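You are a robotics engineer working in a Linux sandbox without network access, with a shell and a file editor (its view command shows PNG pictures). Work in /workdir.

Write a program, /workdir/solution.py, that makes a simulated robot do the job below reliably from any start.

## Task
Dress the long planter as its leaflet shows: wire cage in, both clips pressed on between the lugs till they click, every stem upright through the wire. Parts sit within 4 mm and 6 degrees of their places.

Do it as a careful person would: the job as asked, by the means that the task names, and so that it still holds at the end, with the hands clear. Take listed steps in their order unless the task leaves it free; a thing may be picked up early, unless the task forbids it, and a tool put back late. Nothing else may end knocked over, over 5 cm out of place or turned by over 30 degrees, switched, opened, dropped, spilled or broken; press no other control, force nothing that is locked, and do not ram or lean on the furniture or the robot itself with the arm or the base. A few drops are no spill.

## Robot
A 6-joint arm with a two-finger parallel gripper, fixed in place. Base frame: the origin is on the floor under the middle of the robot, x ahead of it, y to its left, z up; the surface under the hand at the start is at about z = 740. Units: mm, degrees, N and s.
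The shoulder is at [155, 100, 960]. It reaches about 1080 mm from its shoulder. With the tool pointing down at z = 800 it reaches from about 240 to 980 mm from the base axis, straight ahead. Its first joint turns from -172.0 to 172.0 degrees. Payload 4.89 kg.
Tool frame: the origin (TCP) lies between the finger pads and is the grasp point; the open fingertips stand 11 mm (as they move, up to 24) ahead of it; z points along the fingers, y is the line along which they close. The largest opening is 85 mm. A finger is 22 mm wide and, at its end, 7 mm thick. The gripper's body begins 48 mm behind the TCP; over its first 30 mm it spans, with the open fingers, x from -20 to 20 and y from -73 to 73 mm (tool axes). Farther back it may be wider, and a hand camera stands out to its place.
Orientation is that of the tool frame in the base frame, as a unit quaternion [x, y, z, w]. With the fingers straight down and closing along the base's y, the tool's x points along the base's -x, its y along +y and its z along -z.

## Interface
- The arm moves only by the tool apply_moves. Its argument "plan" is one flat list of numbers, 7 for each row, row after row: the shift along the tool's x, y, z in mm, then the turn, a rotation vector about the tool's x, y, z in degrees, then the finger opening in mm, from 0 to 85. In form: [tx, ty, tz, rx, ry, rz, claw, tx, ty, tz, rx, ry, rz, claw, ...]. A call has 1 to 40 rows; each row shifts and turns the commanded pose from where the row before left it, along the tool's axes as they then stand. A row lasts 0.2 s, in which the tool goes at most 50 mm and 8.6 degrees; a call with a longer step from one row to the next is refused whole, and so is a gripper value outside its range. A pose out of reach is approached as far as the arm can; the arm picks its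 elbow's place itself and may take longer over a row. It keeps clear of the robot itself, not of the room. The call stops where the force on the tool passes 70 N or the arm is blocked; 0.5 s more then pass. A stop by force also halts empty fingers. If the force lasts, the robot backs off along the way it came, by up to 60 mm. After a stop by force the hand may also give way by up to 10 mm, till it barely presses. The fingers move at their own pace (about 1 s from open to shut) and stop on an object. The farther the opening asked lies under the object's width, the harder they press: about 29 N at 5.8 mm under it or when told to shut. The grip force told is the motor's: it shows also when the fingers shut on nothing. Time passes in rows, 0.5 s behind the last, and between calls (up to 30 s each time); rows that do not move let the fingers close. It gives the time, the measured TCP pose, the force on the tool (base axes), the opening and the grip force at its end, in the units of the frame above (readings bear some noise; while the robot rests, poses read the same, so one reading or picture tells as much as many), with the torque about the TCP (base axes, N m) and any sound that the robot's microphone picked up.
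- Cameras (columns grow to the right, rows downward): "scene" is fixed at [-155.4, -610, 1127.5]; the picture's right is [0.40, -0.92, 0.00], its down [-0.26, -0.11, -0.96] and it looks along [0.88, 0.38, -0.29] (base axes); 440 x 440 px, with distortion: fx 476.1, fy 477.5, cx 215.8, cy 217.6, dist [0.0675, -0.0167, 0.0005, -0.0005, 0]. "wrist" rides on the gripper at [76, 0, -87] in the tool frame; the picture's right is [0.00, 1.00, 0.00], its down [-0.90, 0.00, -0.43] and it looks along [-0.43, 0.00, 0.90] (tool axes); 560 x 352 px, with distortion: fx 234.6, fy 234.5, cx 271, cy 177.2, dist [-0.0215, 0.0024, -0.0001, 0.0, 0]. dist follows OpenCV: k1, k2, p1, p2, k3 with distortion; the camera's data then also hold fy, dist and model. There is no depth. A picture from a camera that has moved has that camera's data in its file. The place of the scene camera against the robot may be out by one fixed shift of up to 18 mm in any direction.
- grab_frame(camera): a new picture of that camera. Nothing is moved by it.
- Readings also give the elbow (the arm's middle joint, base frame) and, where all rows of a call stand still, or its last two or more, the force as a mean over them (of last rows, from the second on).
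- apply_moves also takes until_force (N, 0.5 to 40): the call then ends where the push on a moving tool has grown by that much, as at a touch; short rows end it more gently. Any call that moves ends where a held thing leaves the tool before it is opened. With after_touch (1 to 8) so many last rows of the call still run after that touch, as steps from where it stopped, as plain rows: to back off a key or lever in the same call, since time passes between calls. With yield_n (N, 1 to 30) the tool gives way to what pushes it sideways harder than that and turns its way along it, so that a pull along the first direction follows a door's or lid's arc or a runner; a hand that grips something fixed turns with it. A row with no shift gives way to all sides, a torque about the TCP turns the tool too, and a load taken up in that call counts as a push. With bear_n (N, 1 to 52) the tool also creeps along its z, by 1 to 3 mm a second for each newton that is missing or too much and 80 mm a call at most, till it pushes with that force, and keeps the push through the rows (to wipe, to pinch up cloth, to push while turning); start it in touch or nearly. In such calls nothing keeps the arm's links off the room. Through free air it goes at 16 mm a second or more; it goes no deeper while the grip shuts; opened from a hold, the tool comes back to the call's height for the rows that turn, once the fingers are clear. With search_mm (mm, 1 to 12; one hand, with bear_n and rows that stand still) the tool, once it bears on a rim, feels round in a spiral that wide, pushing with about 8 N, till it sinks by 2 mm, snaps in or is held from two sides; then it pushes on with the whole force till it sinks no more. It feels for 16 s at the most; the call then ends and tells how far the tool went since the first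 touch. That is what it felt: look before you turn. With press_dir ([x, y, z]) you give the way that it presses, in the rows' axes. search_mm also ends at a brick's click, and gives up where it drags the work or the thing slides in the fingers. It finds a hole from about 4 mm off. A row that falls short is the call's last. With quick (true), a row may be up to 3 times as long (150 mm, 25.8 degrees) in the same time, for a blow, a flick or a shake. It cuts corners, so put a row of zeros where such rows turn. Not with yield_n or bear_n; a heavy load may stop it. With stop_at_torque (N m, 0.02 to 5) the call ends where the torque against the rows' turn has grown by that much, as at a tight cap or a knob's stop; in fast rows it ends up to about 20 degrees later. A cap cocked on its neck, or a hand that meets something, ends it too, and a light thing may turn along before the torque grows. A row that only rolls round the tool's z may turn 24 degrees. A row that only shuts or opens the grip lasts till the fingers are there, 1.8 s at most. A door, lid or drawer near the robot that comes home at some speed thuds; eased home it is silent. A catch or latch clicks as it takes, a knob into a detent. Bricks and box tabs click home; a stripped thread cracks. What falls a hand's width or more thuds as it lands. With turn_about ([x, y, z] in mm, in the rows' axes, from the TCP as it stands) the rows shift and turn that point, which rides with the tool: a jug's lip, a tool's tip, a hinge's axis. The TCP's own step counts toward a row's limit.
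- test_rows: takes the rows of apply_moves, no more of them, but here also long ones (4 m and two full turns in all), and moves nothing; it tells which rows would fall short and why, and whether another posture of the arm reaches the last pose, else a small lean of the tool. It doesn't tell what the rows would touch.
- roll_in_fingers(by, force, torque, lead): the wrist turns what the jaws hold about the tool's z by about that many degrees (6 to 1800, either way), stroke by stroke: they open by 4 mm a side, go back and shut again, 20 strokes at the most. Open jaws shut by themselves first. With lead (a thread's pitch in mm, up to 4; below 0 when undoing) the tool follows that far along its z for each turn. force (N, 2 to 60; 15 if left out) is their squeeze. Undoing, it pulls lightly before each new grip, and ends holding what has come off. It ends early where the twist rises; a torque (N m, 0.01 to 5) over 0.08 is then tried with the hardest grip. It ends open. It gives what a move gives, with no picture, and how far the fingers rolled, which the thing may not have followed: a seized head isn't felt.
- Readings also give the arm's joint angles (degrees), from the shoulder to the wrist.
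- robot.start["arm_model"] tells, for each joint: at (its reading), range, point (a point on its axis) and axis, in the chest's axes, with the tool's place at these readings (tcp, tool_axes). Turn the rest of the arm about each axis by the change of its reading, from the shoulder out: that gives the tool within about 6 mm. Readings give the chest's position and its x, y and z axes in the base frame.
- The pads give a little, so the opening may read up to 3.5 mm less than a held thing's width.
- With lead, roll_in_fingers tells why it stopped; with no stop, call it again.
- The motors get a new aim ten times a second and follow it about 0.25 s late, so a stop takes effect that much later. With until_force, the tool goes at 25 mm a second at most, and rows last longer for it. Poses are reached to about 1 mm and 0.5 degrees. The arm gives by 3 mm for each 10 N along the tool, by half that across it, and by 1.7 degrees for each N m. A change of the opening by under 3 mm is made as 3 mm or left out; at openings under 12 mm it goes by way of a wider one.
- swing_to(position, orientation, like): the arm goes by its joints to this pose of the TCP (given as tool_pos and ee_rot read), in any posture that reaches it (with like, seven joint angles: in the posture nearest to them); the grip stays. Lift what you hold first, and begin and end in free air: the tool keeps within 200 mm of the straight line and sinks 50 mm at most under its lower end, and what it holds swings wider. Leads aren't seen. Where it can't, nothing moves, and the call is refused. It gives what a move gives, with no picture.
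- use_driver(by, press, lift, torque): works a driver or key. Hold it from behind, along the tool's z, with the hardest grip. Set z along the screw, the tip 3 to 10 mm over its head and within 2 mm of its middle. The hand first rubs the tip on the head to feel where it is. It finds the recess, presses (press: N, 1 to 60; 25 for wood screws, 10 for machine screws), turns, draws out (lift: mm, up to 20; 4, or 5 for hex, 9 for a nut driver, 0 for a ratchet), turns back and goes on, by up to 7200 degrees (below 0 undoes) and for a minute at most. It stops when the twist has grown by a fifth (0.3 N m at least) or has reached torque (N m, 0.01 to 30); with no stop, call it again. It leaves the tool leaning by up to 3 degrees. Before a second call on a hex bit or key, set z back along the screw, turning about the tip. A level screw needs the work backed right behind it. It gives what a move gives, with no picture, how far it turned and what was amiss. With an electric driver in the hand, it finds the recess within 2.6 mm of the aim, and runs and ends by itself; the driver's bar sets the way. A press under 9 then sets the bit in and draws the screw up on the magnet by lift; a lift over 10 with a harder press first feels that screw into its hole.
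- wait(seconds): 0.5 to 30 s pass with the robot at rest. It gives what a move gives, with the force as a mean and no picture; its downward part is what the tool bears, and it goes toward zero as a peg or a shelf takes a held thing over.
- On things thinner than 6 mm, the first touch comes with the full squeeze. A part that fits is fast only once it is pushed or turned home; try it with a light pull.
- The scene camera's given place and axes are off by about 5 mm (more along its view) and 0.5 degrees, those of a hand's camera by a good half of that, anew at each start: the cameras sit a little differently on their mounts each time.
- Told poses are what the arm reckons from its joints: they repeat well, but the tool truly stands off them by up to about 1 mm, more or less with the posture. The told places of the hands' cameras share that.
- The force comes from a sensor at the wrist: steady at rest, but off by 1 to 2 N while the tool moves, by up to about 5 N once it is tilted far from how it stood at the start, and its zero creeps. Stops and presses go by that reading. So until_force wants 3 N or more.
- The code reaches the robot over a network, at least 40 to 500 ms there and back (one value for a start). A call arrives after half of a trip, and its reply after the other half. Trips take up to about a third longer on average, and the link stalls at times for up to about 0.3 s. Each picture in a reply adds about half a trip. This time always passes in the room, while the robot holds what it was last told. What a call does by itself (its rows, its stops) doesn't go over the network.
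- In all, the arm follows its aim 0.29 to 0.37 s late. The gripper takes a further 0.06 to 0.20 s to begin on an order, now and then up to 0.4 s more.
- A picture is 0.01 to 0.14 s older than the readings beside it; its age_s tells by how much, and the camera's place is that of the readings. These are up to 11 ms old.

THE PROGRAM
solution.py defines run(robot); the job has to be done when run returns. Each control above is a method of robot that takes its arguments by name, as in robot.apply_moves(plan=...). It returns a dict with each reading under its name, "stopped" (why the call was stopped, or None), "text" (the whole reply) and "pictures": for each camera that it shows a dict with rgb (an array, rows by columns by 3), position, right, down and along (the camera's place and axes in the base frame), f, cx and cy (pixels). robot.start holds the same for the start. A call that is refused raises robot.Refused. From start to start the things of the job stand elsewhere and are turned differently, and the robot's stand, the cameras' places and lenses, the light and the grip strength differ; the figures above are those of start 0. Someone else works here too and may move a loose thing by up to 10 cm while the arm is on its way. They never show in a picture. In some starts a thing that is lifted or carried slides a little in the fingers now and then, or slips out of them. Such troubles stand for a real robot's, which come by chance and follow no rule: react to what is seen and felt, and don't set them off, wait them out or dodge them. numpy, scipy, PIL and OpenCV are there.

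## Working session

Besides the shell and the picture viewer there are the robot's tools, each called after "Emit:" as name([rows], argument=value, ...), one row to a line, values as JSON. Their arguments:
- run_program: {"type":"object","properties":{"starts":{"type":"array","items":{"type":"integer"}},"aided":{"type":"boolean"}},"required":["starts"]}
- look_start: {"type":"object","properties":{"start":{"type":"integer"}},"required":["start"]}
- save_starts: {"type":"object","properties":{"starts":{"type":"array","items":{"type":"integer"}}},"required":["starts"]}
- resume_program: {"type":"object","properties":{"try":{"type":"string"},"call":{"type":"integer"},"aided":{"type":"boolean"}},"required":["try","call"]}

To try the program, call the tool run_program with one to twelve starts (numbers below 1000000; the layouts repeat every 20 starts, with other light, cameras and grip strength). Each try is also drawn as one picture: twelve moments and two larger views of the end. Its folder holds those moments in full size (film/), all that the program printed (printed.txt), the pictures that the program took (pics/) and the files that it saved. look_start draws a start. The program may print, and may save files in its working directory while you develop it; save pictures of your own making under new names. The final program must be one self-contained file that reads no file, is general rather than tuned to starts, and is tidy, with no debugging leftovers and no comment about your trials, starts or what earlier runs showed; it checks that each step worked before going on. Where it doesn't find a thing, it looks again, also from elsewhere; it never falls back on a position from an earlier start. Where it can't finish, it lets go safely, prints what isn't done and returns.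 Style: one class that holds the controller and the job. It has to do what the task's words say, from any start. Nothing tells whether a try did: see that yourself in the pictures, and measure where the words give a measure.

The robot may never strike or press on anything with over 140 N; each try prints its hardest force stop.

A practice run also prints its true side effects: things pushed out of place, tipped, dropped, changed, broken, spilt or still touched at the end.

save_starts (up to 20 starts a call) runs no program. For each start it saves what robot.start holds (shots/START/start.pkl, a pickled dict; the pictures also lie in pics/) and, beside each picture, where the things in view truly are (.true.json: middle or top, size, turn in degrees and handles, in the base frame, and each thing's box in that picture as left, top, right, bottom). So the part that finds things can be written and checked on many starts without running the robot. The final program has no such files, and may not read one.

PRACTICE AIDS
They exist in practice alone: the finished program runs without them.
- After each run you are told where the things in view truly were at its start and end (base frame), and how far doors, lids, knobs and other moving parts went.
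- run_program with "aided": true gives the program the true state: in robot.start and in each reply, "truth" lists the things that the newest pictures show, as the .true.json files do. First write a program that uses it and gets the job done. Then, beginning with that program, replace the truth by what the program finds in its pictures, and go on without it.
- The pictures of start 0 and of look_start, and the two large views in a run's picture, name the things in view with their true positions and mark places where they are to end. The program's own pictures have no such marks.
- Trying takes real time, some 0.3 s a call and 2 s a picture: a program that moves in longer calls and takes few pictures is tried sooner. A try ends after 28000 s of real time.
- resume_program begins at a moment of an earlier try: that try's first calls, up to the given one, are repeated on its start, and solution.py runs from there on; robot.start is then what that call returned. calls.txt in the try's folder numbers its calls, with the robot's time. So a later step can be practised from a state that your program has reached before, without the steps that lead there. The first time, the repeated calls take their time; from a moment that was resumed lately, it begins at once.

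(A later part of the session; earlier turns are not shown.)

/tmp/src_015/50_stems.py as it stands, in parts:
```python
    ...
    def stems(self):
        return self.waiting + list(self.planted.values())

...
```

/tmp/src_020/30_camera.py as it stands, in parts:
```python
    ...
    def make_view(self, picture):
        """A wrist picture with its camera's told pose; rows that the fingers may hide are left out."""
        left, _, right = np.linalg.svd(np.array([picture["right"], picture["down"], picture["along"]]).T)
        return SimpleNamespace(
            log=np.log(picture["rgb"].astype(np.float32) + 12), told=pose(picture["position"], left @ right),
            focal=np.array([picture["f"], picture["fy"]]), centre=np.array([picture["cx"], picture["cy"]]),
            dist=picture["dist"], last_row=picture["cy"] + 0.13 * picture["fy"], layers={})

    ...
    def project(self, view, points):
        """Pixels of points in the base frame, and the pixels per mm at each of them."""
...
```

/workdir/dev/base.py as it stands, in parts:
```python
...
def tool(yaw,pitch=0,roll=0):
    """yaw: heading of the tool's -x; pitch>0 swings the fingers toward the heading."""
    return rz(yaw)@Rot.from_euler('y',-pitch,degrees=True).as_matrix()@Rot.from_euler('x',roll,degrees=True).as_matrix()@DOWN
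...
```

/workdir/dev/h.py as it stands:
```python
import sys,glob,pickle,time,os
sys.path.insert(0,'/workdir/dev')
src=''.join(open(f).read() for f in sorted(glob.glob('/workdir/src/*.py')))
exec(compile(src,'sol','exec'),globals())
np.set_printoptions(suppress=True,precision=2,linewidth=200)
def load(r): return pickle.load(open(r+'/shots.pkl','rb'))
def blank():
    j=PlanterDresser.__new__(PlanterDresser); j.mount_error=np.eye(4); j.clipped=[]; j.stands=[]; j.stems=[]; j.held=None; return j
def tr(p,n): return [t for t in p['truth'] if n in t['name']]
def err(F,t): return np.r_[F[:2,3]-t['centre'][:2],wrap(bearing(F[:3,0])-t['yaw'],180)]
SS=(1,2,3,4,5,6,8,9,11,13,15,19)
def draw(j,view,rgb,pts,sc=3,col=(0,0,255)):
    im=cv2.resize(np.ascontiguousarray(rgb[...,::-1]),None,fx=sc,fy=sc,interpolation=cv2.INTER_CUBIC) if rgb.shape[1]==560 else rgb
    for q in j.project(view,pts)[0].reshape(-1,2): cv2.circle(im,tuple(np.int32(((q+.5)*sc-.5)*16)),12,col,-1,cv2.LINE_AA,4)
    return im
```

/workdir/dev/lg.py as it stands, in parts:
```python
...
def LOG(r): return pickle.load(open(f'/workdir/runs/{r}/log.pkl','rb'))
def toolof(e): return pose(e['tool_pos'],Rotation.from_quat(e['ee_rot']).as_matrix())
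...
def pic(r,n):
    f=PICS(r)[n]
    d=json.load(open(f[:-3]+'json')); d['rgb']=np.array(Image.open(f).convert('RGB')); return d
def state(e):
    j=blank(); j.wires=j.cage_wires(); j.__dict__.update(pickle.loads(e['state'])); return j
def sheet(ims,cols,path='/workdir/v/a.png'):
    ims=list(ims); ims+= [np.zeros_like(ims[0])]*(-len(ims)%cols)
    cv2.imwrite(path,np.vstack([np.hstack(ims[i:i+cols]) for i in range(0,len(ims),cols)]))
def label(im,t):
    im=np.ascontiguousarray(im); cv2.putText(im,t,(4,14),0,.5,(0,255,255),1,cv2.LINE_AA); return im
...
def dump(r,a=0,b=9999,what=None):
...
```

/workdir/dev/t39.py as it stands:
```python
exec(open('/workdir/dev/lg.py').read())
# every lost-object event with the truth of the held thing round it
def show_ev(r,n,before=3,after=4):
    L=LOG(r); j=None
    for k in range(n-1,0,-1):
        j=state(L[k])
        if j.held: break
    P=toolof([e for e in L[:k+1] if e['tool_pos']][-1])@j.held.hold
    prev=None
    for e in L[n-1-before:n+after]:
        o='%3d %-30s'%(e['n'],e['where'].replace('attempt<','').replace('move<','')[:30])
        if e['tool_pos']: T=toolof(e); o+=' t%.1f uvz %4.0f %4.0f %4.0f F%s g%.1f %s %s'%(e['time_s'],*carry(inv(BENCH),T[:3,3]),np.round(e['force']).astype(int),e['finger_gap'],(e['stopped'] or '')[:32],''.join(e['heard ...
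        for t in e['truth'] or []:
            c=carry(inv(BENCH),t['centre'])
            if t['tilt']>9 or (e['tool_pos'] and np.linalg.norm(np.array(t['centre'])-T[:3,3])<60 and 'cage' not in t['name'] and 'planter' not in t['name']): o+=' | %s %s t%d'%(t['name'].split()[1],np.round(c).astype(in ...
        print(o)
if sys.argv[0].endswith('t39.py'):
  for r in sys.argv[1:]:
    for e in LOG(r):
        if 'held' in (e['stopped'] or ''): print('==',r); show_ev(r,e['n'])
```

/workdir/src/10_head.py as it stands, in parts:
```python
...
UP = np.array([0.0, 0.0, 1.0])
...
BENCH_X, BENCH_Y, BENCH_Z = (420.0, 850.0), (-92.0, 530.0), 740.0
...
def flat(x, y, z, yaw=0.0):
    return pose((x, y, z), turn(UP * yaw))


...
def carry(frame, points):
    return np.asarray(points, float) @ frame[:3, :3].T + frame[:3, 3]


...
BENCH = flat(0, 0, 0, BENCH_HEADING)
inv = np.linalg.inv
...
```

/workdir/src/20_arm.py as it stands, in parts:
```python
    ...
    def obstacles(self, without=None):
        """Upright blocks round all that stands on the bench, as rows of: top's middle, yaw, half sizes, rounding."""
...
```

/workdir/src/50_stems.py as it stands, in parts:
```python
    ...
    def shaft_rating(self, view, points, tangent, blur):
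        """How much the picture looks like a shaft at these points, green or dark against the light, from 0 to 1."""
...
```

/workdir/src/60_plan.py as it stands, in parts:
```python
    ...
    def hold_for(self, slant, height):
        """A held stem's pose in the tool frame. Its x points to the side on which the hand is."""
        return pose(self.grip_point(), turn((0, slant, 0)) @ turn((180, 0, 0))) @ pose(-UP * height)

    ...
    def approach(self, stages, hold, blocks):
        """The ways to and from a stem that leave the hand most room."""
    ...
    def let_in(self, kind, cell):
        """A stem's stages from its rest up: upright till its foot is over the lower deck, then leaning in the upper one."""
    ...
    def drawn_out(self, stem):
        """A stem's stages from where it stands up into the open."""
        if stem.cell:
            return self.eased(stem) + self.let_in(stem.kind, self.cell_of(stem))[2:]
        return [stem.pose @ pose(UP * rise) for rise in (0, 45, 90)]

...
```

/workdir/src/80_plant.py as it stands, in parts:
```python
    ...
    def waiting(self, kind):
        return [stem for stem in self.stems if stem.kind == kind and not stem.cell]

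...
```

```bash
cd /workdir && python3 dev/t40.py 022 023 2>&1 | cut -c1-500; ls runs | awk -F_ '{print $1}' | uniq -c | tr '\n' ' '; ls runs/024_start29 runs/024_start29/film; ls runs/024_start29/pics | head -5
```

```text
022_start23 14 lifts: 64#2 clip LOST ; 191#8 green travel/gauge dz-4 side0(tool [3 0 3]) t3>1 ; 578#12 white feel/lower dz3 side8(tool [ 6 -1 -6]) t12>33 ; 609#13 white feel/lower dz4 side8(tool [ 5  0 -7]) t12>34
022_start25 3 lifts: 58#2 clip LOST
022_start26 16 lifts: 25#1 cage travel/set_c dz-3 side3(tool [-2  3  3]) t0>3 ; 542#16 red travel/set_s dz10 side10(tool [-14   0   5]) t1>26 ; 551#16 red LOST
022_start29 3 lifts: 58#2 clip LOST
      1 002       1 003       1 004       1 005       1 006       1 007       1 008       1 009       1 010      12 011       1 012       1 013       8 014       3 015       4 016       1 017       1 018       4 019       4 020       1 021      12 022       3 023      12 024 runs/024_start29:
calls.txt
film
film.png
log.pkl
out.txt
pics
printed.txt
solution.py

runs/024_start29/film:
00_0s.png
01_65s.png
02_107s.png
03_186s.png
04_294s.png
05_423s.png
06_654s.png
07_857s.png
08_1065s.png
09_1317s.png
10_1540s.png
11_1857s.png
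000_scene.json
000_scene.png
000_wrist.json
000_wrist.png
002_wrist.json
```

```bash
cd /workdir && python3 dev/t39.py $(ls runs | grep -E '^02[234]') 2>&1 | cut -c1-200 | grep -v "snap<" | head -90
```

```text
== 022_start23
 62 feel<pick_up<take_clip<set_cli t160.1 uvz  459  432  782 F[0 1 0] g46.4   | clip [466 431 756] t0
 63 grip<pick_up<take_clip<set_cli t161.8 uvz  459  432  783 F[0 1 0] g28.0   | clip [467 431 756] t0
 64 travel<set_clip<<lambda><persi t163.9 uvz  467  422 1008 F[1 1 0] g0.0 stopped in row 7: the held thing heard: thud
 65 grip<let_go<put_down<persist<d t165.4 uvz  468  422 1008 F[0 1 0] g14.8  
 66 let_go<put_down<persist<dress  t166.7 uvz  459  422 1031 F[0 1 0] g14.8  
 67 let_go<put_down<persist<dress  t168.0 uvz  459  422 1086 F[ 0  1 -1] g14.8  
 68 travel<look<find<locate_plante t171.3 uvz  745  216  990 F[ 0  1 -1] g14.8  
== 022_start25
 56 feel<pick_up<take_clip<set_cli t132.6 uvz  464  443  783 F[ 1 -1  0] g46.4   | clip [470 444 756] t0
 57 grip<pick_up<take_clip<set_cli t134.2 uvz  464  443  783 F[ 0 -1  2] g28.0   | clip [470 444 757] t0
 58 travel<set_clip<<lambda><persi t136.9 uvz  512  359 1008 F[1 0 0] g0.0 stopped in row 10: the held thin heard: thud, thud, thud | clip [173 443 123] t24
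 59 grip<let_go<put_down<persist<d t138.3 uvz  512  359 1009 F[1 0 0] g14.8   | clip [304 430   7] t90
 60 let_go<put_down<persist<dress  t139.5 uvz  504  362 1032 F[ 0 -1 -1] g14.8   | clip [304 430   7] t90
 61 let_go<put_down<persist<dress  t140.7 uvz  504  362 1088 F[ 0 -1  0] g14.8   | clip [304 430   7] t90
 62 travel<look<find<locate_plante t143.1 uvz  704  217  989 F[0 1 0] g14.8   | clip [304 430   7] t90
== 022_start26
548 feel<gauge_stem<set_stem<plant t1342.0 uvz  451  226  833 F[ 1  0 -2] g4.8 stopped in row 36: the force on   | red [481 226 804] t19
549 gauge_stem<set_stem<plant<pers t1343.3 uvz  451  226  843 F[ 1  0 -3] g4.8   | red [481 226 814] t19
551 travel<set_stem<plant<persist< t1347.3 uvz  629  153  939 F[ 0  1 -1] g0.0 stopped in row 13: the held thin  | red [702 187 809] t21
552 grip<let_go<put_down<persist<d t1348.6 uvz  629  153  939 F[ 0  1 -1] g14.8   | red [702 187 809] t21
553 let_go<put_down<persist<dress  t1349.7 uvz  614  147  958 F[ 1  1 -2] g14.8   | red [702 187 809] t21
554 let_go<put_down<persist<dress  t1350.8 uvz  613  147 1014 F[ 1  1 -1] g14.8   | red [702 187 809] t21
555 travel<look<survey_stems<next_ t1353.4 uvz  571  425 1037 F[ 1  1 -1] g14.8   | red [702 187 809] t21
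== 022_start29
 56 feel<pick_up<take_clip<set_cli t140.3 uvz  458  432  783 F[0 0 0] g46.5   | clip [464 433 756] t0
 57 grip<pick_up<take_clip<set_cli t141.8 uvz  458  432  783 F[-1  0  1] g28.0   | clip [463 432 756] t0
 58 travel<set_clip<<lambda><persi t144.4 uvz  497  380 1008 F[0 0 0] g0.0 stopped in row 9: the held thing heard: thud, thud | clip [ 67 285 146] t38
 59 grip<let_go<put_down<persist<d t145.7 uvz  497  380 1008 F[0 0 0] g14.8   | clip [ 55 201  53] t90
 60 let_go<put_down<persist<dress  t147.0 uvz  489  383 1031 F[0 0 0] g14.8   | clip [ 55 201  53] t90
 61 let_go<put_down<persist<dress  t148.3 uvz  489  383 1086 F[-1  0  0] g14.8   | clip [ 55 201  53] t90
 62 travel<look<find<locate_plante t151.3 uvz  756  230  990 F[0 0 0] g14.8   | clip [ 55 201  53] t90
== 024_start29
215 grip<take_stem<plant<persist<d t577.3 uvz  700  449  860 F[0 0 0] g5.3   | white [697 433 819] t2
216 take_stem<plant<persist<dress  t579.6 uvz  701  445  950 F[0 0 0] g5.3   | white [699 429 909] t3
217 travel<gauge_stem<set_stem<pla t585.3 uvz  456  218  876 F[-1 -1  0] g5.3   | white [480 214 804] t32
218 feel<gauge_stem<set_stem<plant t586.1 uvz  456  218  872 F[-1 -1  0] g0.0 stopped in row 1: the held thing  | white [437 246 746] t81
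219 grip<let_go<put_down<persist<d t587.7 uvz  456  218  872 F[-1 -1  0] g14.8   | white [438 245 746] t81
220 let_go<put_down<persist<dress  t589.0 uvz  438  218  890 F[-2 -1  0] g14.8   | white [438 245 746] t81
221 let_go<put_down<persist<dress  t590.4 uvz  438  218  945 F[-1 -1  0] g14.8   | white [438 245 746] t81
222 travel<measure_stem<next_stem< t596.1 uvz  575  493  990 F[ 0 -1  0] g14.8   | white [438 245 746] t81
== 024_start34
275 feel<take_stem<plant<persist<d t739.3 uvz  670  459  892 F[0 2 1] g14.8  
276 feel<take_stem<plant<persist<d t742.5 uvz  670  430  861 F[0 2 1] g14.8   | white [669 413 819] t3
277 grip<take_stem<plant<persist<d t744.0 uvz  670  430  861 F[0 2 1] g5.2   | white [669 413 819] t3
278 take_stem<plant<persist<dress  t746.0 uvz  673  427  950 F[0 2 0] g0.0 stopped in row 6: the held thing 
279 grip<let_go<put_down<persist<d t747.4 uvz  673  427  950 F[ 0  2 -1] g14.8  
280 let_go<put_down<persist<dress  t748.7 uvz  673  443  968 F[0 2 0] g14.8  
281 let_go<put_down<persist<dress  t750.0 uvz  674  443 1024 F[0 2 0] g14.8  
282 travel<measure_stem<next_stem< t753.2 uvz  663  475  990 F[0 2 0] g14.8  
== 024_start35
174 feel<lower_stem<set_stem<plant t431.0 uvz  673  127  886 F[3 0 1] g4.8 stopped in row 32: the force on   | green [655 141 845] t3 | clip [665 123 831] t0
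175 lower_stem<set_stem<plant<pers t434.5 uvz  677  127  969 F[2 0 0] g4.8   | green [658 141 929] t2
176 travel<gauge_stem<set_stem<pla t440.9 uvz  461  229  923 F[-3  1 -1] g0.0 stopped in row 29: the held thin heard: thud | green [571 197 842] t102
177 grip<let_go<put_down<persist<d t442.3 uvz  461  229  923 F[-3  1 -1] g14.8   | green [569 202 827] t91
178 let_go<put_down<persist<dress  t443.4 uvz  443  229  940 F[-1  0 -2] g14.8   | green [569 202 827] t91
179 let_go<put_down<persist<dress  t444.5 uvz  442  229  995 F[-2  1 -1] g14.8   | green [569 202 827] t91
180 travel<measure_stem<next_stem< t448.2 uvz  633  -60  990 F[-2  0  0] g14.8   | green [569 202 827] t91
== 024_start35
355 grip<take_stem<plant<persist<d t870.4 uvz  726  444  861 F[ 1  1 -3] g5.2   | green [569 202 827] t91 | white [724 427 819] t3
356 take_stem<plant<persist<dress  t872.5 uvz  727  442  950 F[ 1  0 -3] g4.8   | green [569 202 827] t91 | white [727 423 898] t5
357 travel<gauge_stem<set_stem<pla t877.9 uvz  460  229  876 F[-2  0 -1] g4.8   | green [569 202 827] t91 | white [479 229 821] t6
358 feel<gauge_stem<set_stem<plant t879.3 uvz  461  228  862 F[-2  0 -1] g0.0 stopped in row 4: the held thing  | green [564 180 801] t54 | white [497 237 758] t86
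359 grip<let_go<put_down<persist<d t880.6 uvz  461  228  862 F[-2  0 -1] g14.8   | green [564 179 801] t54 | white [489 232 750] t84
360 let_go<put_down<persist<dress  t881.7 uvz  444  228  880 F[-2  1 -1] g14.8   | green [564 179 801] t54 | white [489 232 750] t84
361 let_go<put_down<persist<dress  t882.9 uvz  444  227  935 F[-2  0 -2] g14.8   | green [564 179 801] t54 | white [489 232 750] t84
362 travel<measure_stem<next_stem< t887.5 uvz  602  356  990 F[-2  0  1] g14.8   | green [564 179 801] t54 | white [489 232 750] t84
== 024_start37
 86 feel<pick_up<take_clip<set_cli t197.5 uvz  467  -12  783 F[ 0 -1  1] g45.8  
 87 grip<pick_up<take_clip<set_cli t199.1 uvz  467  -12  783 F[ 0 -1  1] g28.0  
 88 ferry<set_clip<<lambda><persis t201.4 uvz  467  149  806 F[ 0 -1  1] g0.0 stopped in row 9: the held thing 
 89 grip<let_go<put_down<persist<d t202.8 uvz  467  149  806 F[ 0 -1  0] g14.7  
 90 let_go<put_down<persist<dress  t204.0 uvz  458  148  829 F[ 0 -1  1] g14.7  
 91 let_go<put_down<persist<dress  t205.2 uvz  458  148  884 F[0 0 0] g14.7  
 92 travel<look<find<locate_plante t208.6 uvz  740  240  989 F[0 0 0] g14.7  
```

View /workdir/runs/024_start29/film/08_1065s.png

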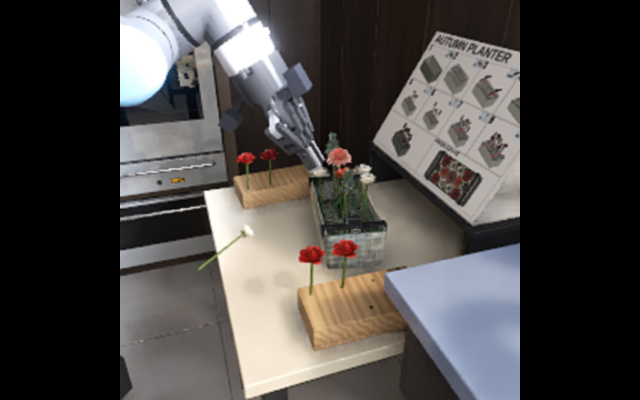

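```bash
cd /workdir && python3 - <<'E'
exec(open('/workdir/dev/lg.py').read())
for r,ns in (('024_start26',(250,260)),('024_start34',(340,358)),('024_start35',(166,176)),('024_start35',(370,382)),('024_start23',(200,208))):
    print(r,[(e['n'],e['where'][:16]) for e in LOG(r) if ns[0]<=e['n']<=ns[1] and e['call']=='grab_frame'])
E
python3 dev/lg.py s "024_start26:255,257 024_start34:346,348 024_start35:171,173" 1.4 2
```

```text
024_start26 [(255, 'snap<gauge_stem<'), (257, 'snap<set_stem<pl')]
024_start34 [(346, 'snap<gauge_stem<'), (348, 'snap<set_stem<pl'), (356, 'snap<gauge_stem<'), (358, 'snap<set_stem<pl')]
024_start35 [(171, 'snap<gauge_stem<'), (173, 'snap<set_stem<pl')]
024_start35 [(375, 'snap<gauge_stem<'), (377, 'snap<set_stem<pl')]
024_start23 [(204, 'snap<gauge_stem<'), (206, 'snap<set_stem<pl')]
```

View /workdir/v/a.png

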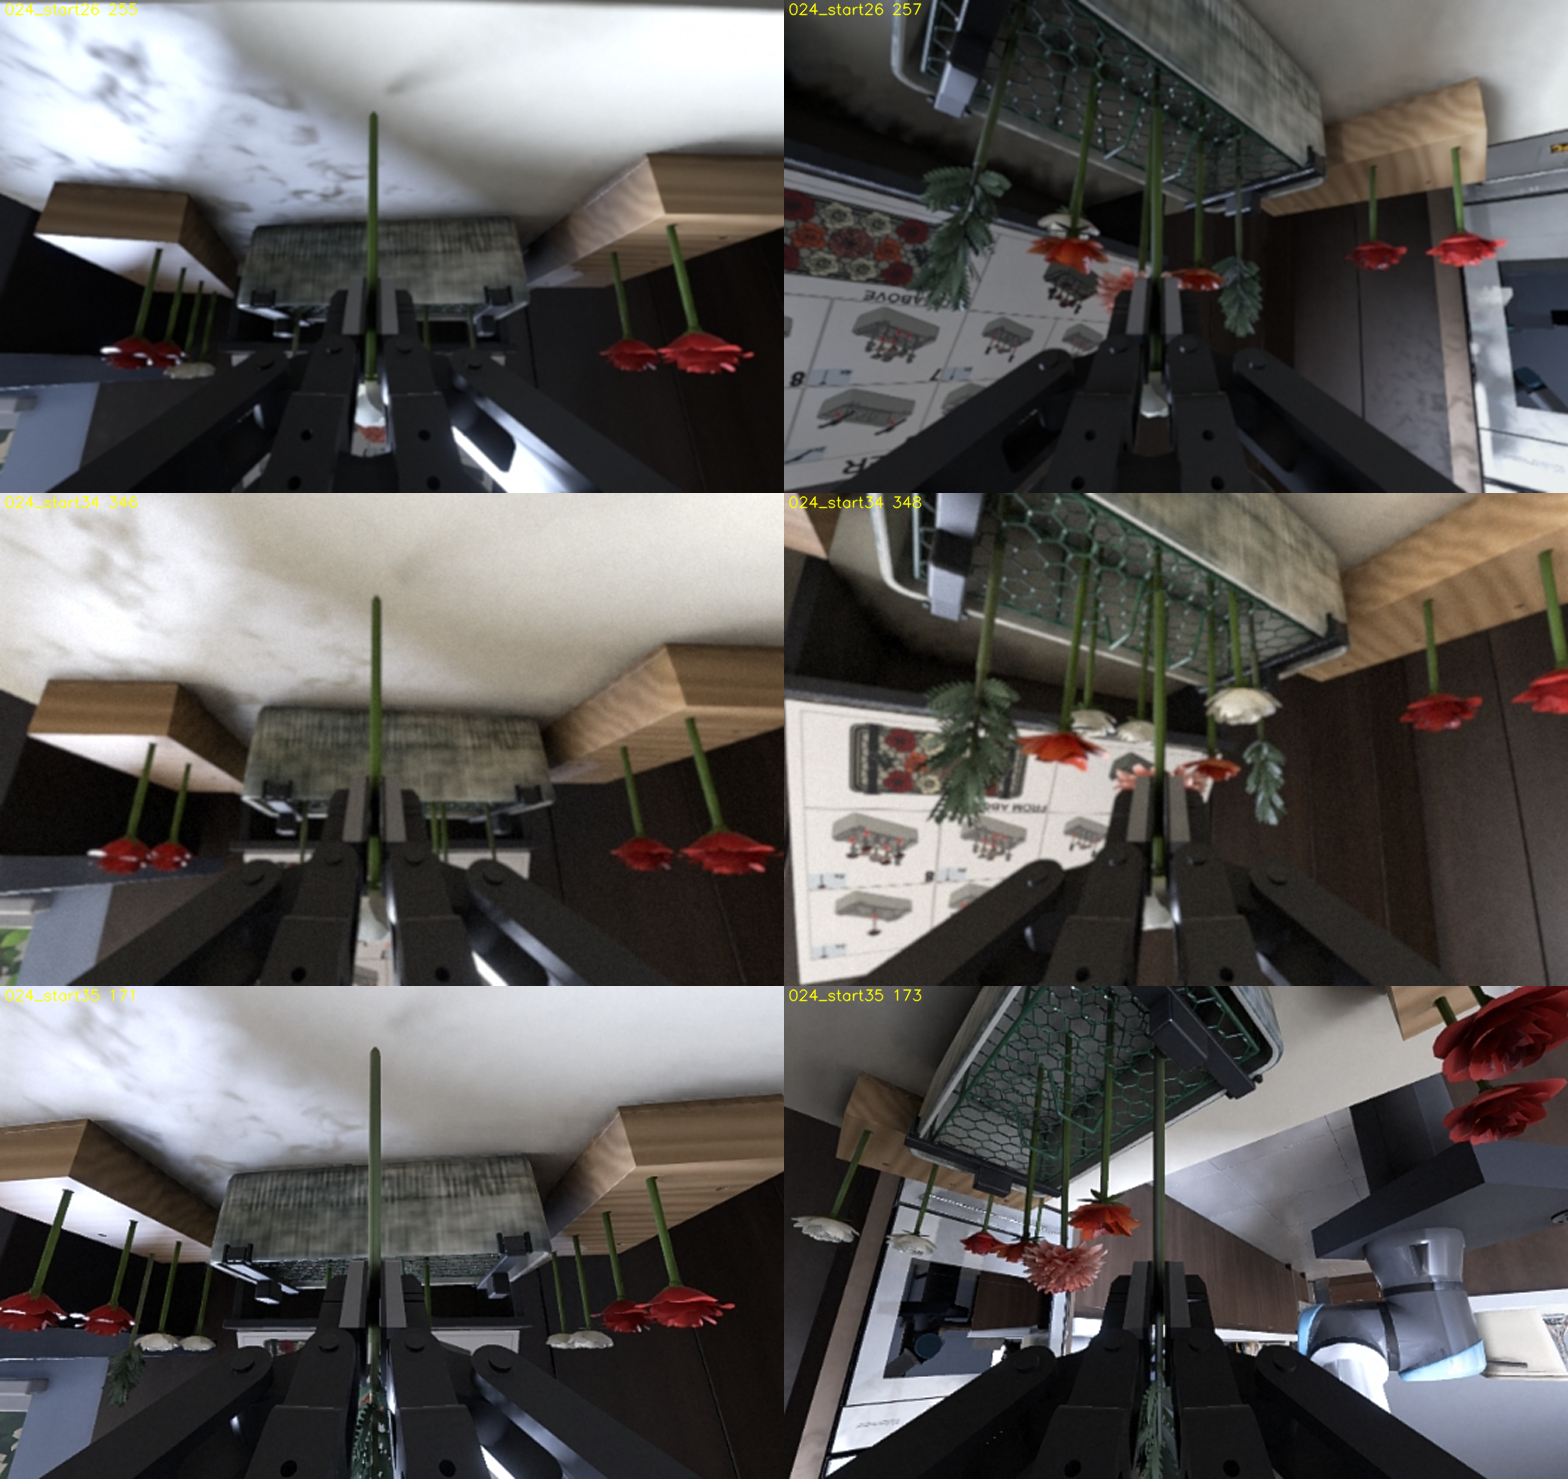

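```bash
cd /workdir && cat > dev/t41.py <<'E'
exec(open('/workdir/dev/pl.py').read())
# is the foot still where it was gauged?
rows=[];ims=[]
for r in sorted(x.split('/')[-1] for p in sys.argv[1:] for x in glob.glob(f'/workdir/runs/{p}*')):
    L=LOG(r)
    for i,e in enumerate(L):
        if e['where'].startswith('snap<set_stem'):
            j=state(e); v=j.make_view(pic(r,e['n'])); S=j.tool@j.held.hold
            h=np.arange(-30,60,1.0)
            pts=carry(S,h[:,None]*UP)
            px,sc=j.project(v,pts)
            # colour along the shaft's middle
            col=np.array([ndimage.map_coordinates(cv2.GaussianBlur(v.log[...,c],(0,0),0.8),px[:,::-1].T,order=1,mode='nearest') for c in range(3)]).T
            sr=j.shaft_rating(v,pts,S[:3,2],1.0)
            rows.append((r,e['n'],sr,col,px))
pickle.dump(rows,open('/workdir/dev/feet.pkl','wb'))
print(len(rows))
E
python3 dev/t41.py 024; python3 - <<'E'
exec(open('/workdir/dev/pl.py').read())
rows=pickle.load(open('/workdir/dev/feet.pkl','rb'))
ims=[]
sl={('024_start23',206),('024_start26',257),('024_start34',348),('024_start35',173),('024_start35',377)}
for r,n,sr,col,px in rows:
    if (r,n) in sl or len(ims)<75 and hash((n*7919)%13)<7:
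        x,y=np.int32(px[30].round()); im=np.pad(pic(r,n)['rgb'][...,::-1],((60,60),(0,0),(0,0)))[y+10:y+110,x-12:x+13]
        im=cv2.resize(np.uint8(255*(im/255)**0.6),None,fx=3,fy=3,interpolation=cv2.INTER_CUBIC); cv2.line(im,(0,151),(10,151),(0,0,255) if (r,n) in sl else (255,255,0),2)
        ims.append(im)
sheet(ims,20)
E
```

```text
154
```

View /workdir/v/a.png

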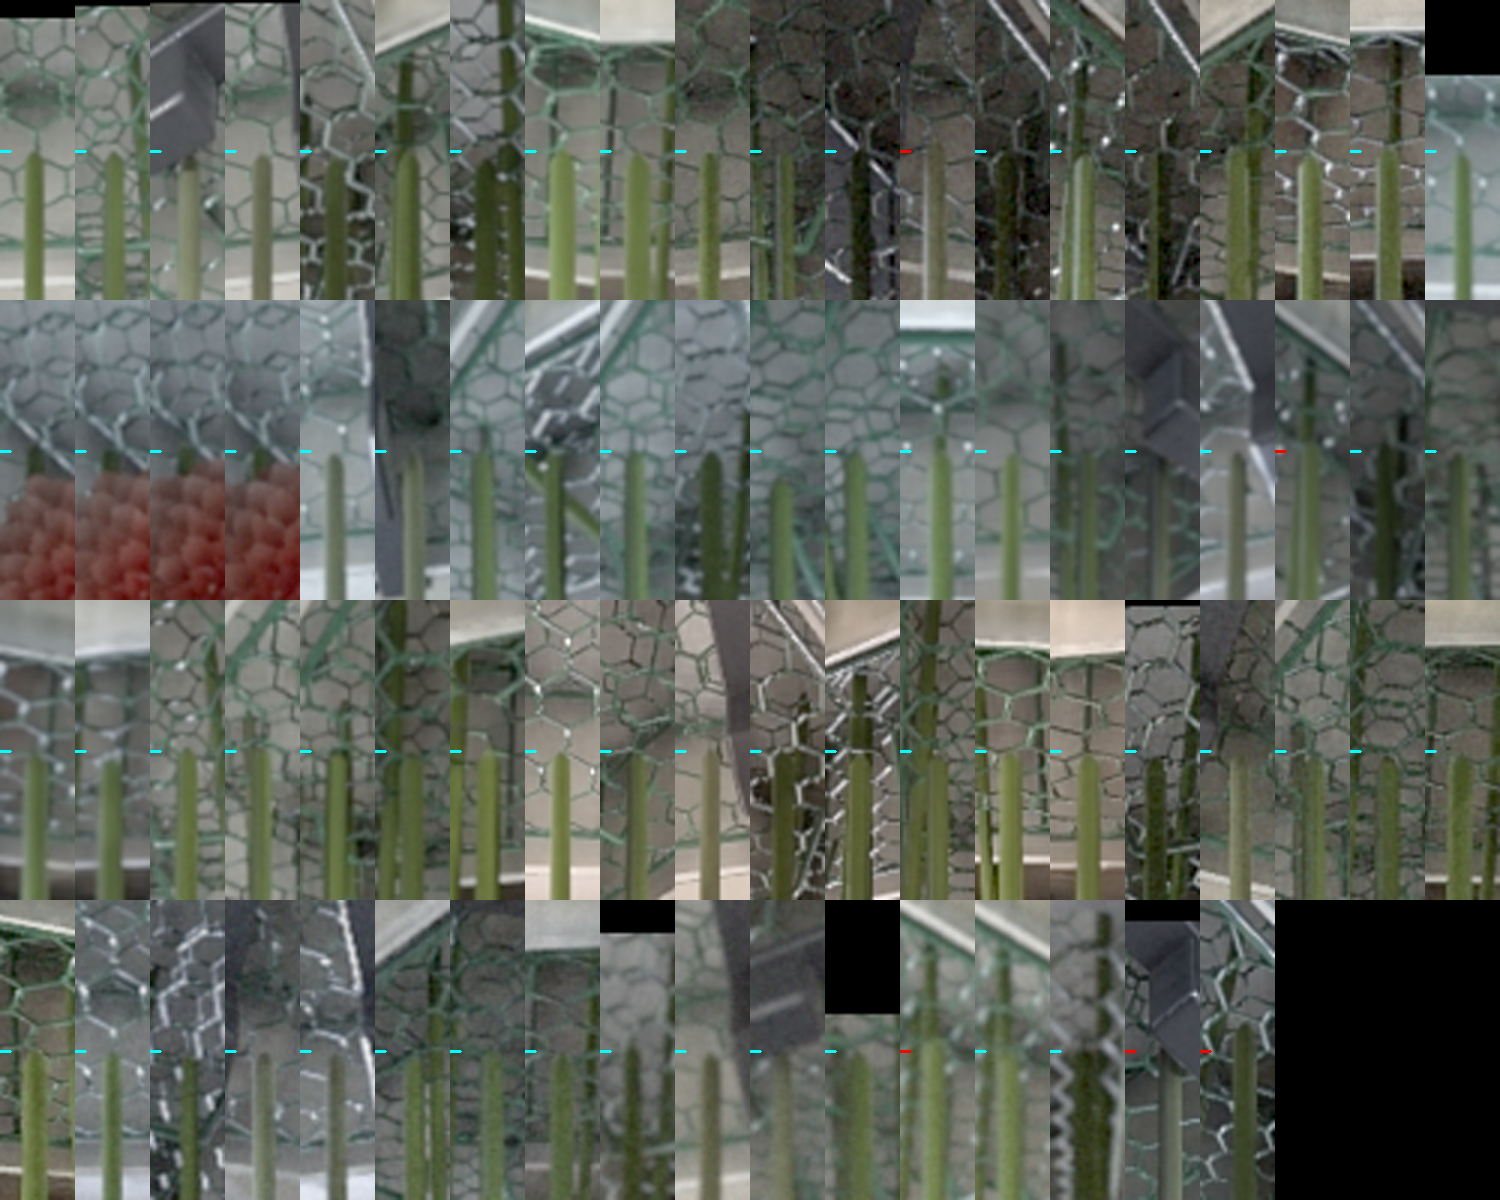

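```bash
cd /workdir && cat dev/t11.py; cat > dev/t42.py <<'E'
exec(open('/workdir/dev/pl.py').read())
# rooms for several grasps, in the recorded states before each stem was taken
OPT={'white':((45,106),(45,100),(45,96),(55,113),(55,106),(55,100),(65,116),(65,108)),'red':((55,100),(55,96),(55,94),(48,98.5),(48,95),(65,98),(62,96)),'sprig':((45,124),(45,118),(45,112),(35,119),(35,112),(55,128),(55,120))}
for r in sys.argv[1:]:
    L=LOG(r); seen=set()
    for i,e in enumerate(L):
        if e['where'].startswith('grip<lower_stem'):
            st=state(L[i+1]).stems[-1]
            if st.kind not in OPT or st.cell in seen: continue
            seen.add(st.cell)
            k=max(m for m in range(i) if L[m]['where'].startswith('grip<take_stem'))
            j=state(L[k]); T=toolof(L[k]); w=min(j.waiting(st.kind),key=lambda s:np.linalg.norm((s.pose-T)[:2,3]))
            o=[]
            for g in OPT[st.kind]:
                h=j.hold_for(*g); b=j.obstacles(w)
                o.append('%d/%g:%3.0f%3.0f'%(*g,min(j.approach(j.drawn_out(w),h,b).room,20),j.approach(j.let_in(st.kind,st.cell),h,b).room))
            print(r[-2:],st.kind[0],'%5g,%3g'%st.cell,' | '.join(o),flush=True)
E
(python3 dev/t42.py 024_start22 024_start23 > /tmp/a1.txt &  python3 dev/t42.py 024_start26 024_start36 > /tmp/a2.txt; wait); sort -k2,2 -k3,3 /tmp/a1.txt /tmp/a2.txt
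```

```text
exec(open('/workdir/dev/t14.py').read())
rng=np.random.default_rng(0)
for s in map(int,sys.argv[1].split(',')):
    j,T=world(s,rng); t0=time.time(); py=bearing(j.planter[:3,0])
    o=''
    for i,(k,cell) in enumerate(j.places()):
        if not j.waiting(k): o+=' no '+k; continue
        st,g,_=j.choose(j.waiting(k),j.drawn_out,lambda s:j.let_in(k,cell)); h=j.hold_for(*g)
        a=j.approach(j.drawn_out(st),h,j.obstacles(st))
        j.stems=[w for w in j.stems if w is not st]
        b=j.approach(j.let_in(k,cell),h,j.obstacles()); pl=j.passing_lean(k,cell); st.pose=j.at_rest(cell,3.5); st.cell=cell; j.stems.append(st)
        stg=j.drawn_out(st)[:-4]; r=j.choose([st],lambda _:stg)[2]
        if min(a.room,b.room,r)<5 or len(sys.argv)>2: o+=' %d%s%d:%.0f/%.0f/%.0f(%d/%d)'%(i,k[0],g[0],a.room,b.room,r,*pl)
    o+='\n   end '+' '.join('%s%.0f'%(st.kind[0],j.choose([st],lambda _:j.drawn_out(st)[:-4])[2]) for st in j.stems if st.cell)
    print(s,'%.0fs'%(time.time()-t0),'u%d y%d'%(carry(inv(BENCH),j.planter[:3,3])[0],wrap(py+135)),o,flush=True)
22 r  67.5, 39 55/100: 20  6 | 55/96: 20  2 | 55/94: 20 -0 | 48/98.5: 20  5 | 48/95: 20  2 | 65/98: 20  2 | 62/96: 20  1
23 r  67.5, 39 55/100: 20  6 | 55/96: 20  2 | 55/94: 20  1 | 48/98.5: 20  5 | 48/95: 20  2 | 65/98: 20  1 | 62/96: 20  1
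26 r  67.5, 39 55/100: 20  6 | 55/96: 20  2 | 55/94: 20  0 | 48/98.5: 20  5 | 48/95: 20  2 | 65/98: 20  3 | 62/96: 20  1
36 r  67.5, 39 55/100: 20  6 | 55/96: 20  2 | 55/94: 20  0 | 48/98.5: 20  5 | 48/95: 20  2 | 65/98: 20  3 | 62/96: 20  1
22 r  67.5,-39 55/100: 20  7 | 55/96: 20  6 | 55/94: 20  4 | 48/98.5: 20  6 | 48/95: 20  5 | 65/98: 20  6 | 62/96: 20  6
23 r  67.5,-39 55/100: 20  7 | 55/96: 20  5 | 55/94: 20  4 | 48/98.5: 20  6 | 48/95: 20  5 | 65/98: 20  6 | 62/96: 20  5
26 r  67.5,-39 55/100: 20  6 | 55/96: 20  5 | 55/94: 20  4 | 48/98.5: 20  6 | 48/95: 20  5 | 65/98: 20  6 | 62/96: 20  5
36 r  67.5,-39 55/100: 20  8 | 55/96: 20  6 | 55/94: 20  5 | 48/98.5: 20  7 | 48/95: 20  6 | 65/98: 20  7 | 62/96: 20  7
22 r -67.5, 39 55/100: 20  6 | 55/96: 20  2 | 55/94: 20  1 | 48/98.5: 20  5 | 48/95: 20  2 | 65/98: 20  3 | 62/96: 20  1
23 r -67.5, 39 55/100: 20  6 | 55/96: 20  2 | 55/94: 20 -0 | 48/98.5: 20  5 | 48/95: 20  2 | 65/98: 20  3 | 62/96: 20  1
26 r -67.5, 39 55/100: 20  6 | 55/96: 20  2 | 55/94: 20  0 | 48/98.5: 20  5 | 48/95: 20  2 | 65/98: 20  3 | 62/96: 20  1
36 r -67.5, 39 55/100: 20  6 | 55/96: 20  2 | 55/94: 20 -0 | 48/98.5: 20  5 | 48/95: 20  2 | 65/98: 20  3 | 62/96: 20  1
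22 r -67.5,-39 55/100: 20  7 | 55/96: 20  5 | 55/94: 20  4 | 48/98.5: 20  6 | 48/95: 20  4 | 65/98: 20  7 | 62/96: 20  5
23 r -67.5,-39 55/100: 20  8 | 55/96: 20  6 | 55/94: 20  4 | 48/98.5: 20  7 | 48/95: 20  6 | 65/98: 20  7 | 62/96: 20  6
26 r -67.5,-39 55/100: 20  7 | 55/96: 20  6 | 55/94: 20  4 | 48/98.5: 20  6 | 48/95: 20  5 | 65/98: 20  6 | 62/96: 20  6
36 r -67.5,-39 55/100: 20  7 | 55/96: 20  6 | 55/94: 20  5 | 48/98.5: 20  6 | 48/95: 20  5 | 65/98: 20  6 | 62/96: 20  5
22 s    90,  0 45/124: 20  9 | 45/118: 20  3 | 45/112: 20 -3 | 35/119: 20  6 | 35/112: 20 -1 | 55/128: 20  9 | 55/120: 20  4
23 s    90,  0 45/124: 20  9 | 45/118: 20  3 | 45/112: 20 -2 | 35/119: 20  6 | 35/112: 20 -1 | 55/128: 20 12 | 55/120: 20  4
26 s    90,  0 45/124: 20  9 | 45/118: 20  3 | 45/112: 20 -1 | 35/119: 20  6 | 35/112: 20 -0 | 55/128: 20 11 | 55/120: 20  4
36 s    90,  0 45/124: 20  9 | 45/118: 20  3 | 45/112: 20 -2 | 35/119: 20  6 | 35/112: 20 -1 | 55/128: 20 11 | 55/120: 20  4
22 s   -90,  0 45/124:  6  9 | 45/118:  4  3 | 45/112:  2 -0 | 35/119:  8  6 | 35/112:  6 -0 | 55/128:  3 10 | 55/120:  2  4
23 s   -90,  0 45/124:  1  9 | 45/118: -2  3 | 45/112: -5 -1 | 35/119:  3  6 | 35/112:  1 -0 | 55/128: -2 11 | 55/120: -5  4
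26 s   -90,  0 45/124:  5  9 | 45/118:  4  3 | 45/112:  2 -2 | 35/119:  6  6 | 35/112:  3 -0 | 55/128:  5 10 | 55/120:  3  4
36 s   -90,  0 45/124:  1  9 | 45/118: -1  3 | 45/112: -3 -3 | 35/119:  5  6 | 35/112:  2 -1 | 55/128: -0 12 | 55/120: -2  4
22 w  22.5, 39 45/106: 15 12 | 45/100: 13  5 | 45/96: 12  3 | 55/113: 16  9 | 55/106: 10  5 | 55/100:  7  5 | 65/116:  7 -1 | 65/108:  4 -2
23 w  22.5, 39 45/106: 20 13 | 45/100: 20  5 | 45/96: 20  3 | 55/113: 19 15 | 55/106: 19 10 | 55/100: 19  6 | 65/116: 17 11 | 65/108: 17 11
26 w  22.5, 39 45/106: 20 13 | 45/100: 20  7 | 45/96: 20  3 | 55/113: 15 13 | 55/106: 14  9 | 55/100: 14  3 | 65/116: 14  8 | 65/108: 13  8
36 w  22.5, 39 45/106: 20 13 | 45/100: 20  7 | 45/96: 19  3 | 55/113: 20 15 | 55/106: 17  9 | 55/100: 14  4 | 65/116: 12 14 | 65/108:  8 11
22 w  22.5,-39 45/106: 19  2 | 45/100: 20  2 | 45/96: 19  2 | 55/113: 20  2 | 55/106: 19  2 | 55/100: 17  2 | 65/116: 19  2 | 65/108: 16  2
23 w  22.5,-39 45/106: 20  2 | 45/100: 20  2 | 45/96: 20  2 | 55/113: 20  1 | 55/106: 20  1 | 55/100: 20  1 | 65/116: 20  1 | 65/108: 20  1
26 w  22.5,-39 45/106: 20  3 | 45/100: 20  3 | 45/96: 20  3 | 55/113: 20  3 | 55/106: 20  3 | 55/100: 20  3 | 65/116: 20  2 | 65/108: 20  2
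36 w  22.5,-39 45/106: 11  5 | 45/100:  9  5 | 45/96:  8  3 | 55/113: 10  4 | 55/106:  7  4 | 55/100:  4  5 | 65/116:  2  4 | 65/108: -1  4
22 w -22.5, 39 45/106:  9 11 | 45/100:  7  7 | 45/96:  5  3 | 55/113:  2  6 | 55/106: -3 11 | 55/100: -4  6 | 65/116: -4  2 | 65/108: -9  2
23 w -22.5, 39 45/106: 11 12 | 45/100: 10  7 | 45/96:  9  3 | 55/113:  2 11 | 55/106:  2 12 | 55/100:  1  6 | 65/116: -9 13 | 65/108:-10 13
26 w -22.5, 39 45/106: 16 12 | 45/100: 13  7 | 45/96: 13  3 | 55/113: 17 12 | 55/106: 14 12 | 55/100: 13  6 | 65/116: 11 12 | 65/108:  7 11
36 w -22.5, 39 45/106: 20 13 | 45/100: 20  7 | 45/96: 20  3 | 55/113: 20 10 | 55/106: 20 10 | 55/100: 20  6 | 65/116: 18 -2 | 65/108: 15 -4
22 w -22.5,-39 45/106: 20  2 | 45/100: 20  2 | 45/96: 20  2 | 55/113: 20  3 | 55/106: 20  3 | 55/100: 19  3 | 65/116: 14  3 | 65/108: 11  3
23 w -22.5,-39 45/106:  1 -1 | 45/100:  3 -1 | 45/96:  1 -1 | 55/113:  2 -1 | 55/106:  1 -1 | 55/100: -1 -1 | 65/116:  3 -0 | 65/108:  1 -0
26 w -22.5,-39 45/106: 20  3 | 45/100: 19  2 | 45/96: 18  2 | 55/113: 11  3 | 55/106:  9  3 | 55/100:  9  3 | 65/116: -5  3 | 65/108: -1  3
36 w -22.5,-39 45/106: 20  2 | 45/100: 20  2 | 45/96: 20  2 | 55/113: 20  1 | 55/106: 20  1 | 55/100: 20  1 | 65/116: 20  1 | 65/108: 20  1
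```

```bash
cd /workdir && python3 dev/lg.py d 024_start37 80 104 clip | cut -c1-200; python3 - <<'E'
exec(open('/workdir/dev/lg.py').read())
L=LOG('024_start37'); print([t for t in L[96]['truth'] if 'clip' in t['name']])
ims=[]
for n in (84,85,97,95):
    if L[n-1]['call']!='grab_frame': n-=1
    im=pic('024_start37',n)['rgb'][...,::-1]; ims.append(label(cv2.resize(np.uint8(255*(im[:260,110:450]/255)**0.7),None,fx=2.3,fy=2.3,interpolation=cv2.INTER_CUBIC),str(n)))
sheet(ims,2)
E
```

```text
 80 travel<look<overviews<sightings<find<t uvz  571.8  219.9 1198.2 r  -0 s  2 F[0 0 0] g42.7   [689 135 831] y-134 t0
 81 snap<look<overviews<sightings<find<tak [689 135 831] y-134 t0
 82 travel<look<find<take_clip<set_clip<<l uvz  524.6   -5.6  989.3 r  -0 s 14 F[0 1 1] g42.7   [689 135 831] y-134 t0
 83 snap<look<find<take_clip<set_clip<<lam [689 135 831] y-134 t0
 84 travel<pick_up<take_clip<set_clip<<lam uvz  466.5  -11.6  863.2 r   7 s 20 F[ 0 -1  1] g45.8   [689 135 831] y-134 t0
 85 snap<pick_up<take_clip<set_clip<<lambd [689 135 831] y-134 t0
 86 feel<pick_up<take_clip<set_clip<<lambd uvz  467.1  -11.7  783.1 r   7 s 20 F[ 0 -1  1] g45.8   [689 135 831] y-134 t0
 87 grip<pick_up<take_clip<set_clip<<lambd uvz  467.0  -11.7  782.9 r   7 s 20 F[ 0 -1  1] g28.0   [689 135 831] y-134 t0
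 88 ferry<set_clip<<lambda><persist<dress  uvz  467.2  148.8  805.6 r   7 s 20 F[ 0 -1  1] g0.0 stopped in row 9: the held thing left the tool; the commande  [689 135 831] y-134 t0
 89 grip<let_go<put_down<persist<dress     uvz  467.2  148.8  805.6 r   7 s 20 F[ 0 -1  0] g14.7   [689 135 831] y-134 t0
 90 let_go<put_down<persist<dress          uvz  458.3  147.9  828.7 r   7 s 20 F[ 0 -1  1] g14.7   [689 135 831] y-134 t0
 91 let_go<put_down<persist<dress          uvz  458.3  147.9  884.1 r   7 s 20 F[0 0 0] g14.7   [689 135 831] y-134 t0
 92 travel<look<find<locate_planter<set_cl uvz  739.8  239.9  989.0 r  -0 s 14 F[0 0 0] g14.7   [689 135 831] y-134 t0
 93 snap<look<find<locate_planter<set_clip [689 135 831] y-134 t0
 94 travel<look<overviews<sightings<find<t uvz  571.3  219.1 1197.8 r   0 s  2 F[0 1 0] g14.7   [689 135 831] y-134 t0
 95 snap<look<overviews<sightings<find<tak [689 135 831] y-134 t0
 96 travel<look<find<take_clip<set_clip<<l uvz  534.4   89.8  990.0 r   0 s 14 F[0 0 1] g14.7   [689 135 831] y-134 t0
 97 snap<look<find<take_clip<set_clip<<lam [689 135 831] y-134 t0
 98 travel<look<find<take_clip<set_clip<<l uvz  721.5  398.8  988.6 r   0 s 14 F[0 0 0] g14.7   [689 135 831] y-134 t0
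 99 snap<look<find<take_clip<set_clip<<lam [689 135 831] y-134 t0
100 travel<look<overviews<sightings<find<t uvz  470.3  219.8 1176.7 r  -0 s 11 F[0 0 1] g14.7   [689 135 831] y-134 t0
101 snap<look<overviews<sightings<find<tak [689 135 831] y-134 t0
102 travel<look<find<take_clip<set_clip<<l uvz  532.5   92.6  990.5 r  -0 s 14 F[0 0 0] g14.7   [689 135 831] y-134 t0
103 snap<look<find<take_clip<set_clip<<lam [689 135 831] y-134 t0
104 travel<look<find<take_clip<set_clip<<l uvz  793.4   96.0  989.7 r  -0 s 14 F[0 0 0] g14.7   [689 135 831] y-134 t0
[{'name': 'rim clip', 'centre': [583.0, -392.0, 831.0], 'size': [14.0, 131.0, 33.0], 'yaw': -134.0, 'tilt': 0, 'foot_top_z': [814.0, 847.0]}]
```

View /workdir/v/a.png

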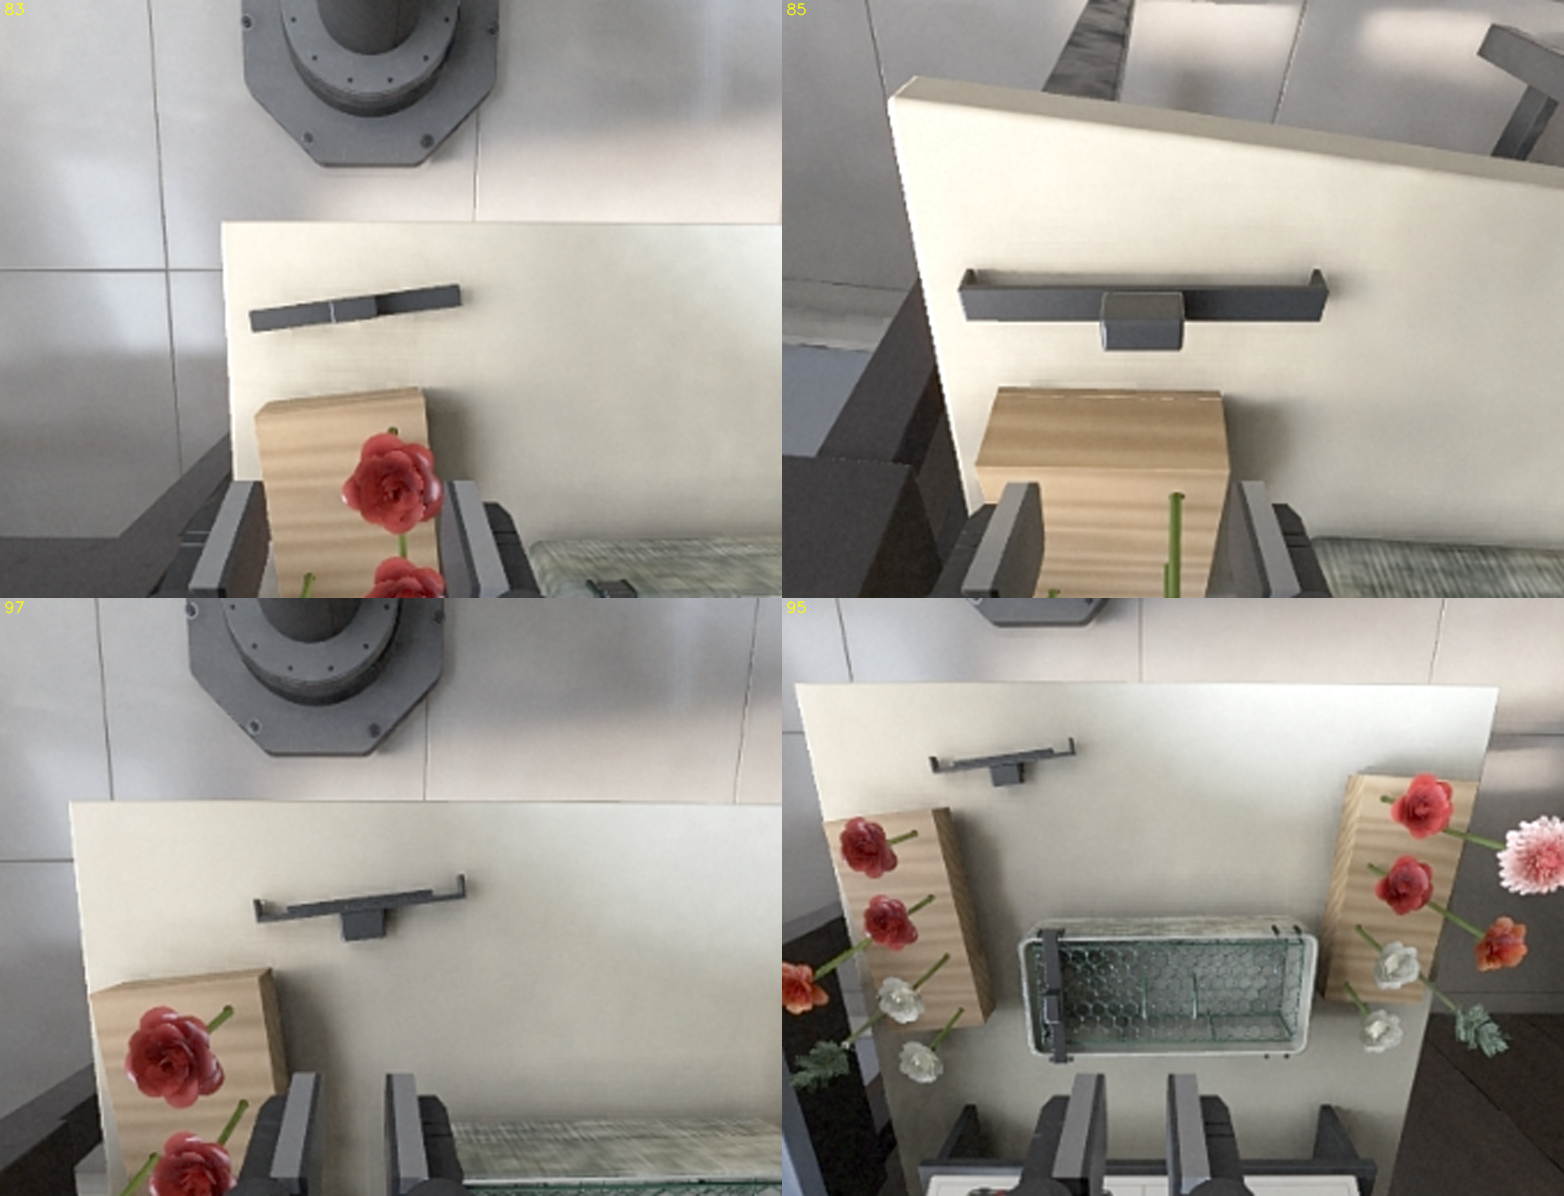

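```bash
cd /workdir && cp -r src src_024 && python3 - <<'E'
exec(open('/workdir/dev/lg.py').read())
L=LOG('024_start37'); ims=[]
for n in (97,103):
    j=state(L[n-1]); p=pic('024_start37',n); v=j.make_view(p)
    F=BENCH@flat(474,92,BENCH_Z,-90+7)
    g=np.dstack([*np.meshgrid(np.arange(-80,80,.125),np.arange(35,-25,-.125)),np.full((480,1280),14.)])
    px=j.project(v,carry(F,g))[0].astype(np.float32)
    im=cv2.remap(np.ascontiguousarray(p['rgb'][...,::-1]),px[...,0],px[...,1],cv2.INTER_CUBIC)
    for x in range(0,1280,80): cv2.line(im,(x,0),(x,480),(255,200,0),1)
    for y in range(40,480,80): cv2.line(im,(0,y),(1280,y),(255,200,0),1)
    ims.append(im); print(carry(inv(F),v.told[:3,3]))
sheet(ims,1)
E
```

```text
[  3.36   6.4  352.9 ]
[  0.16   5.3  353.3 ]
```

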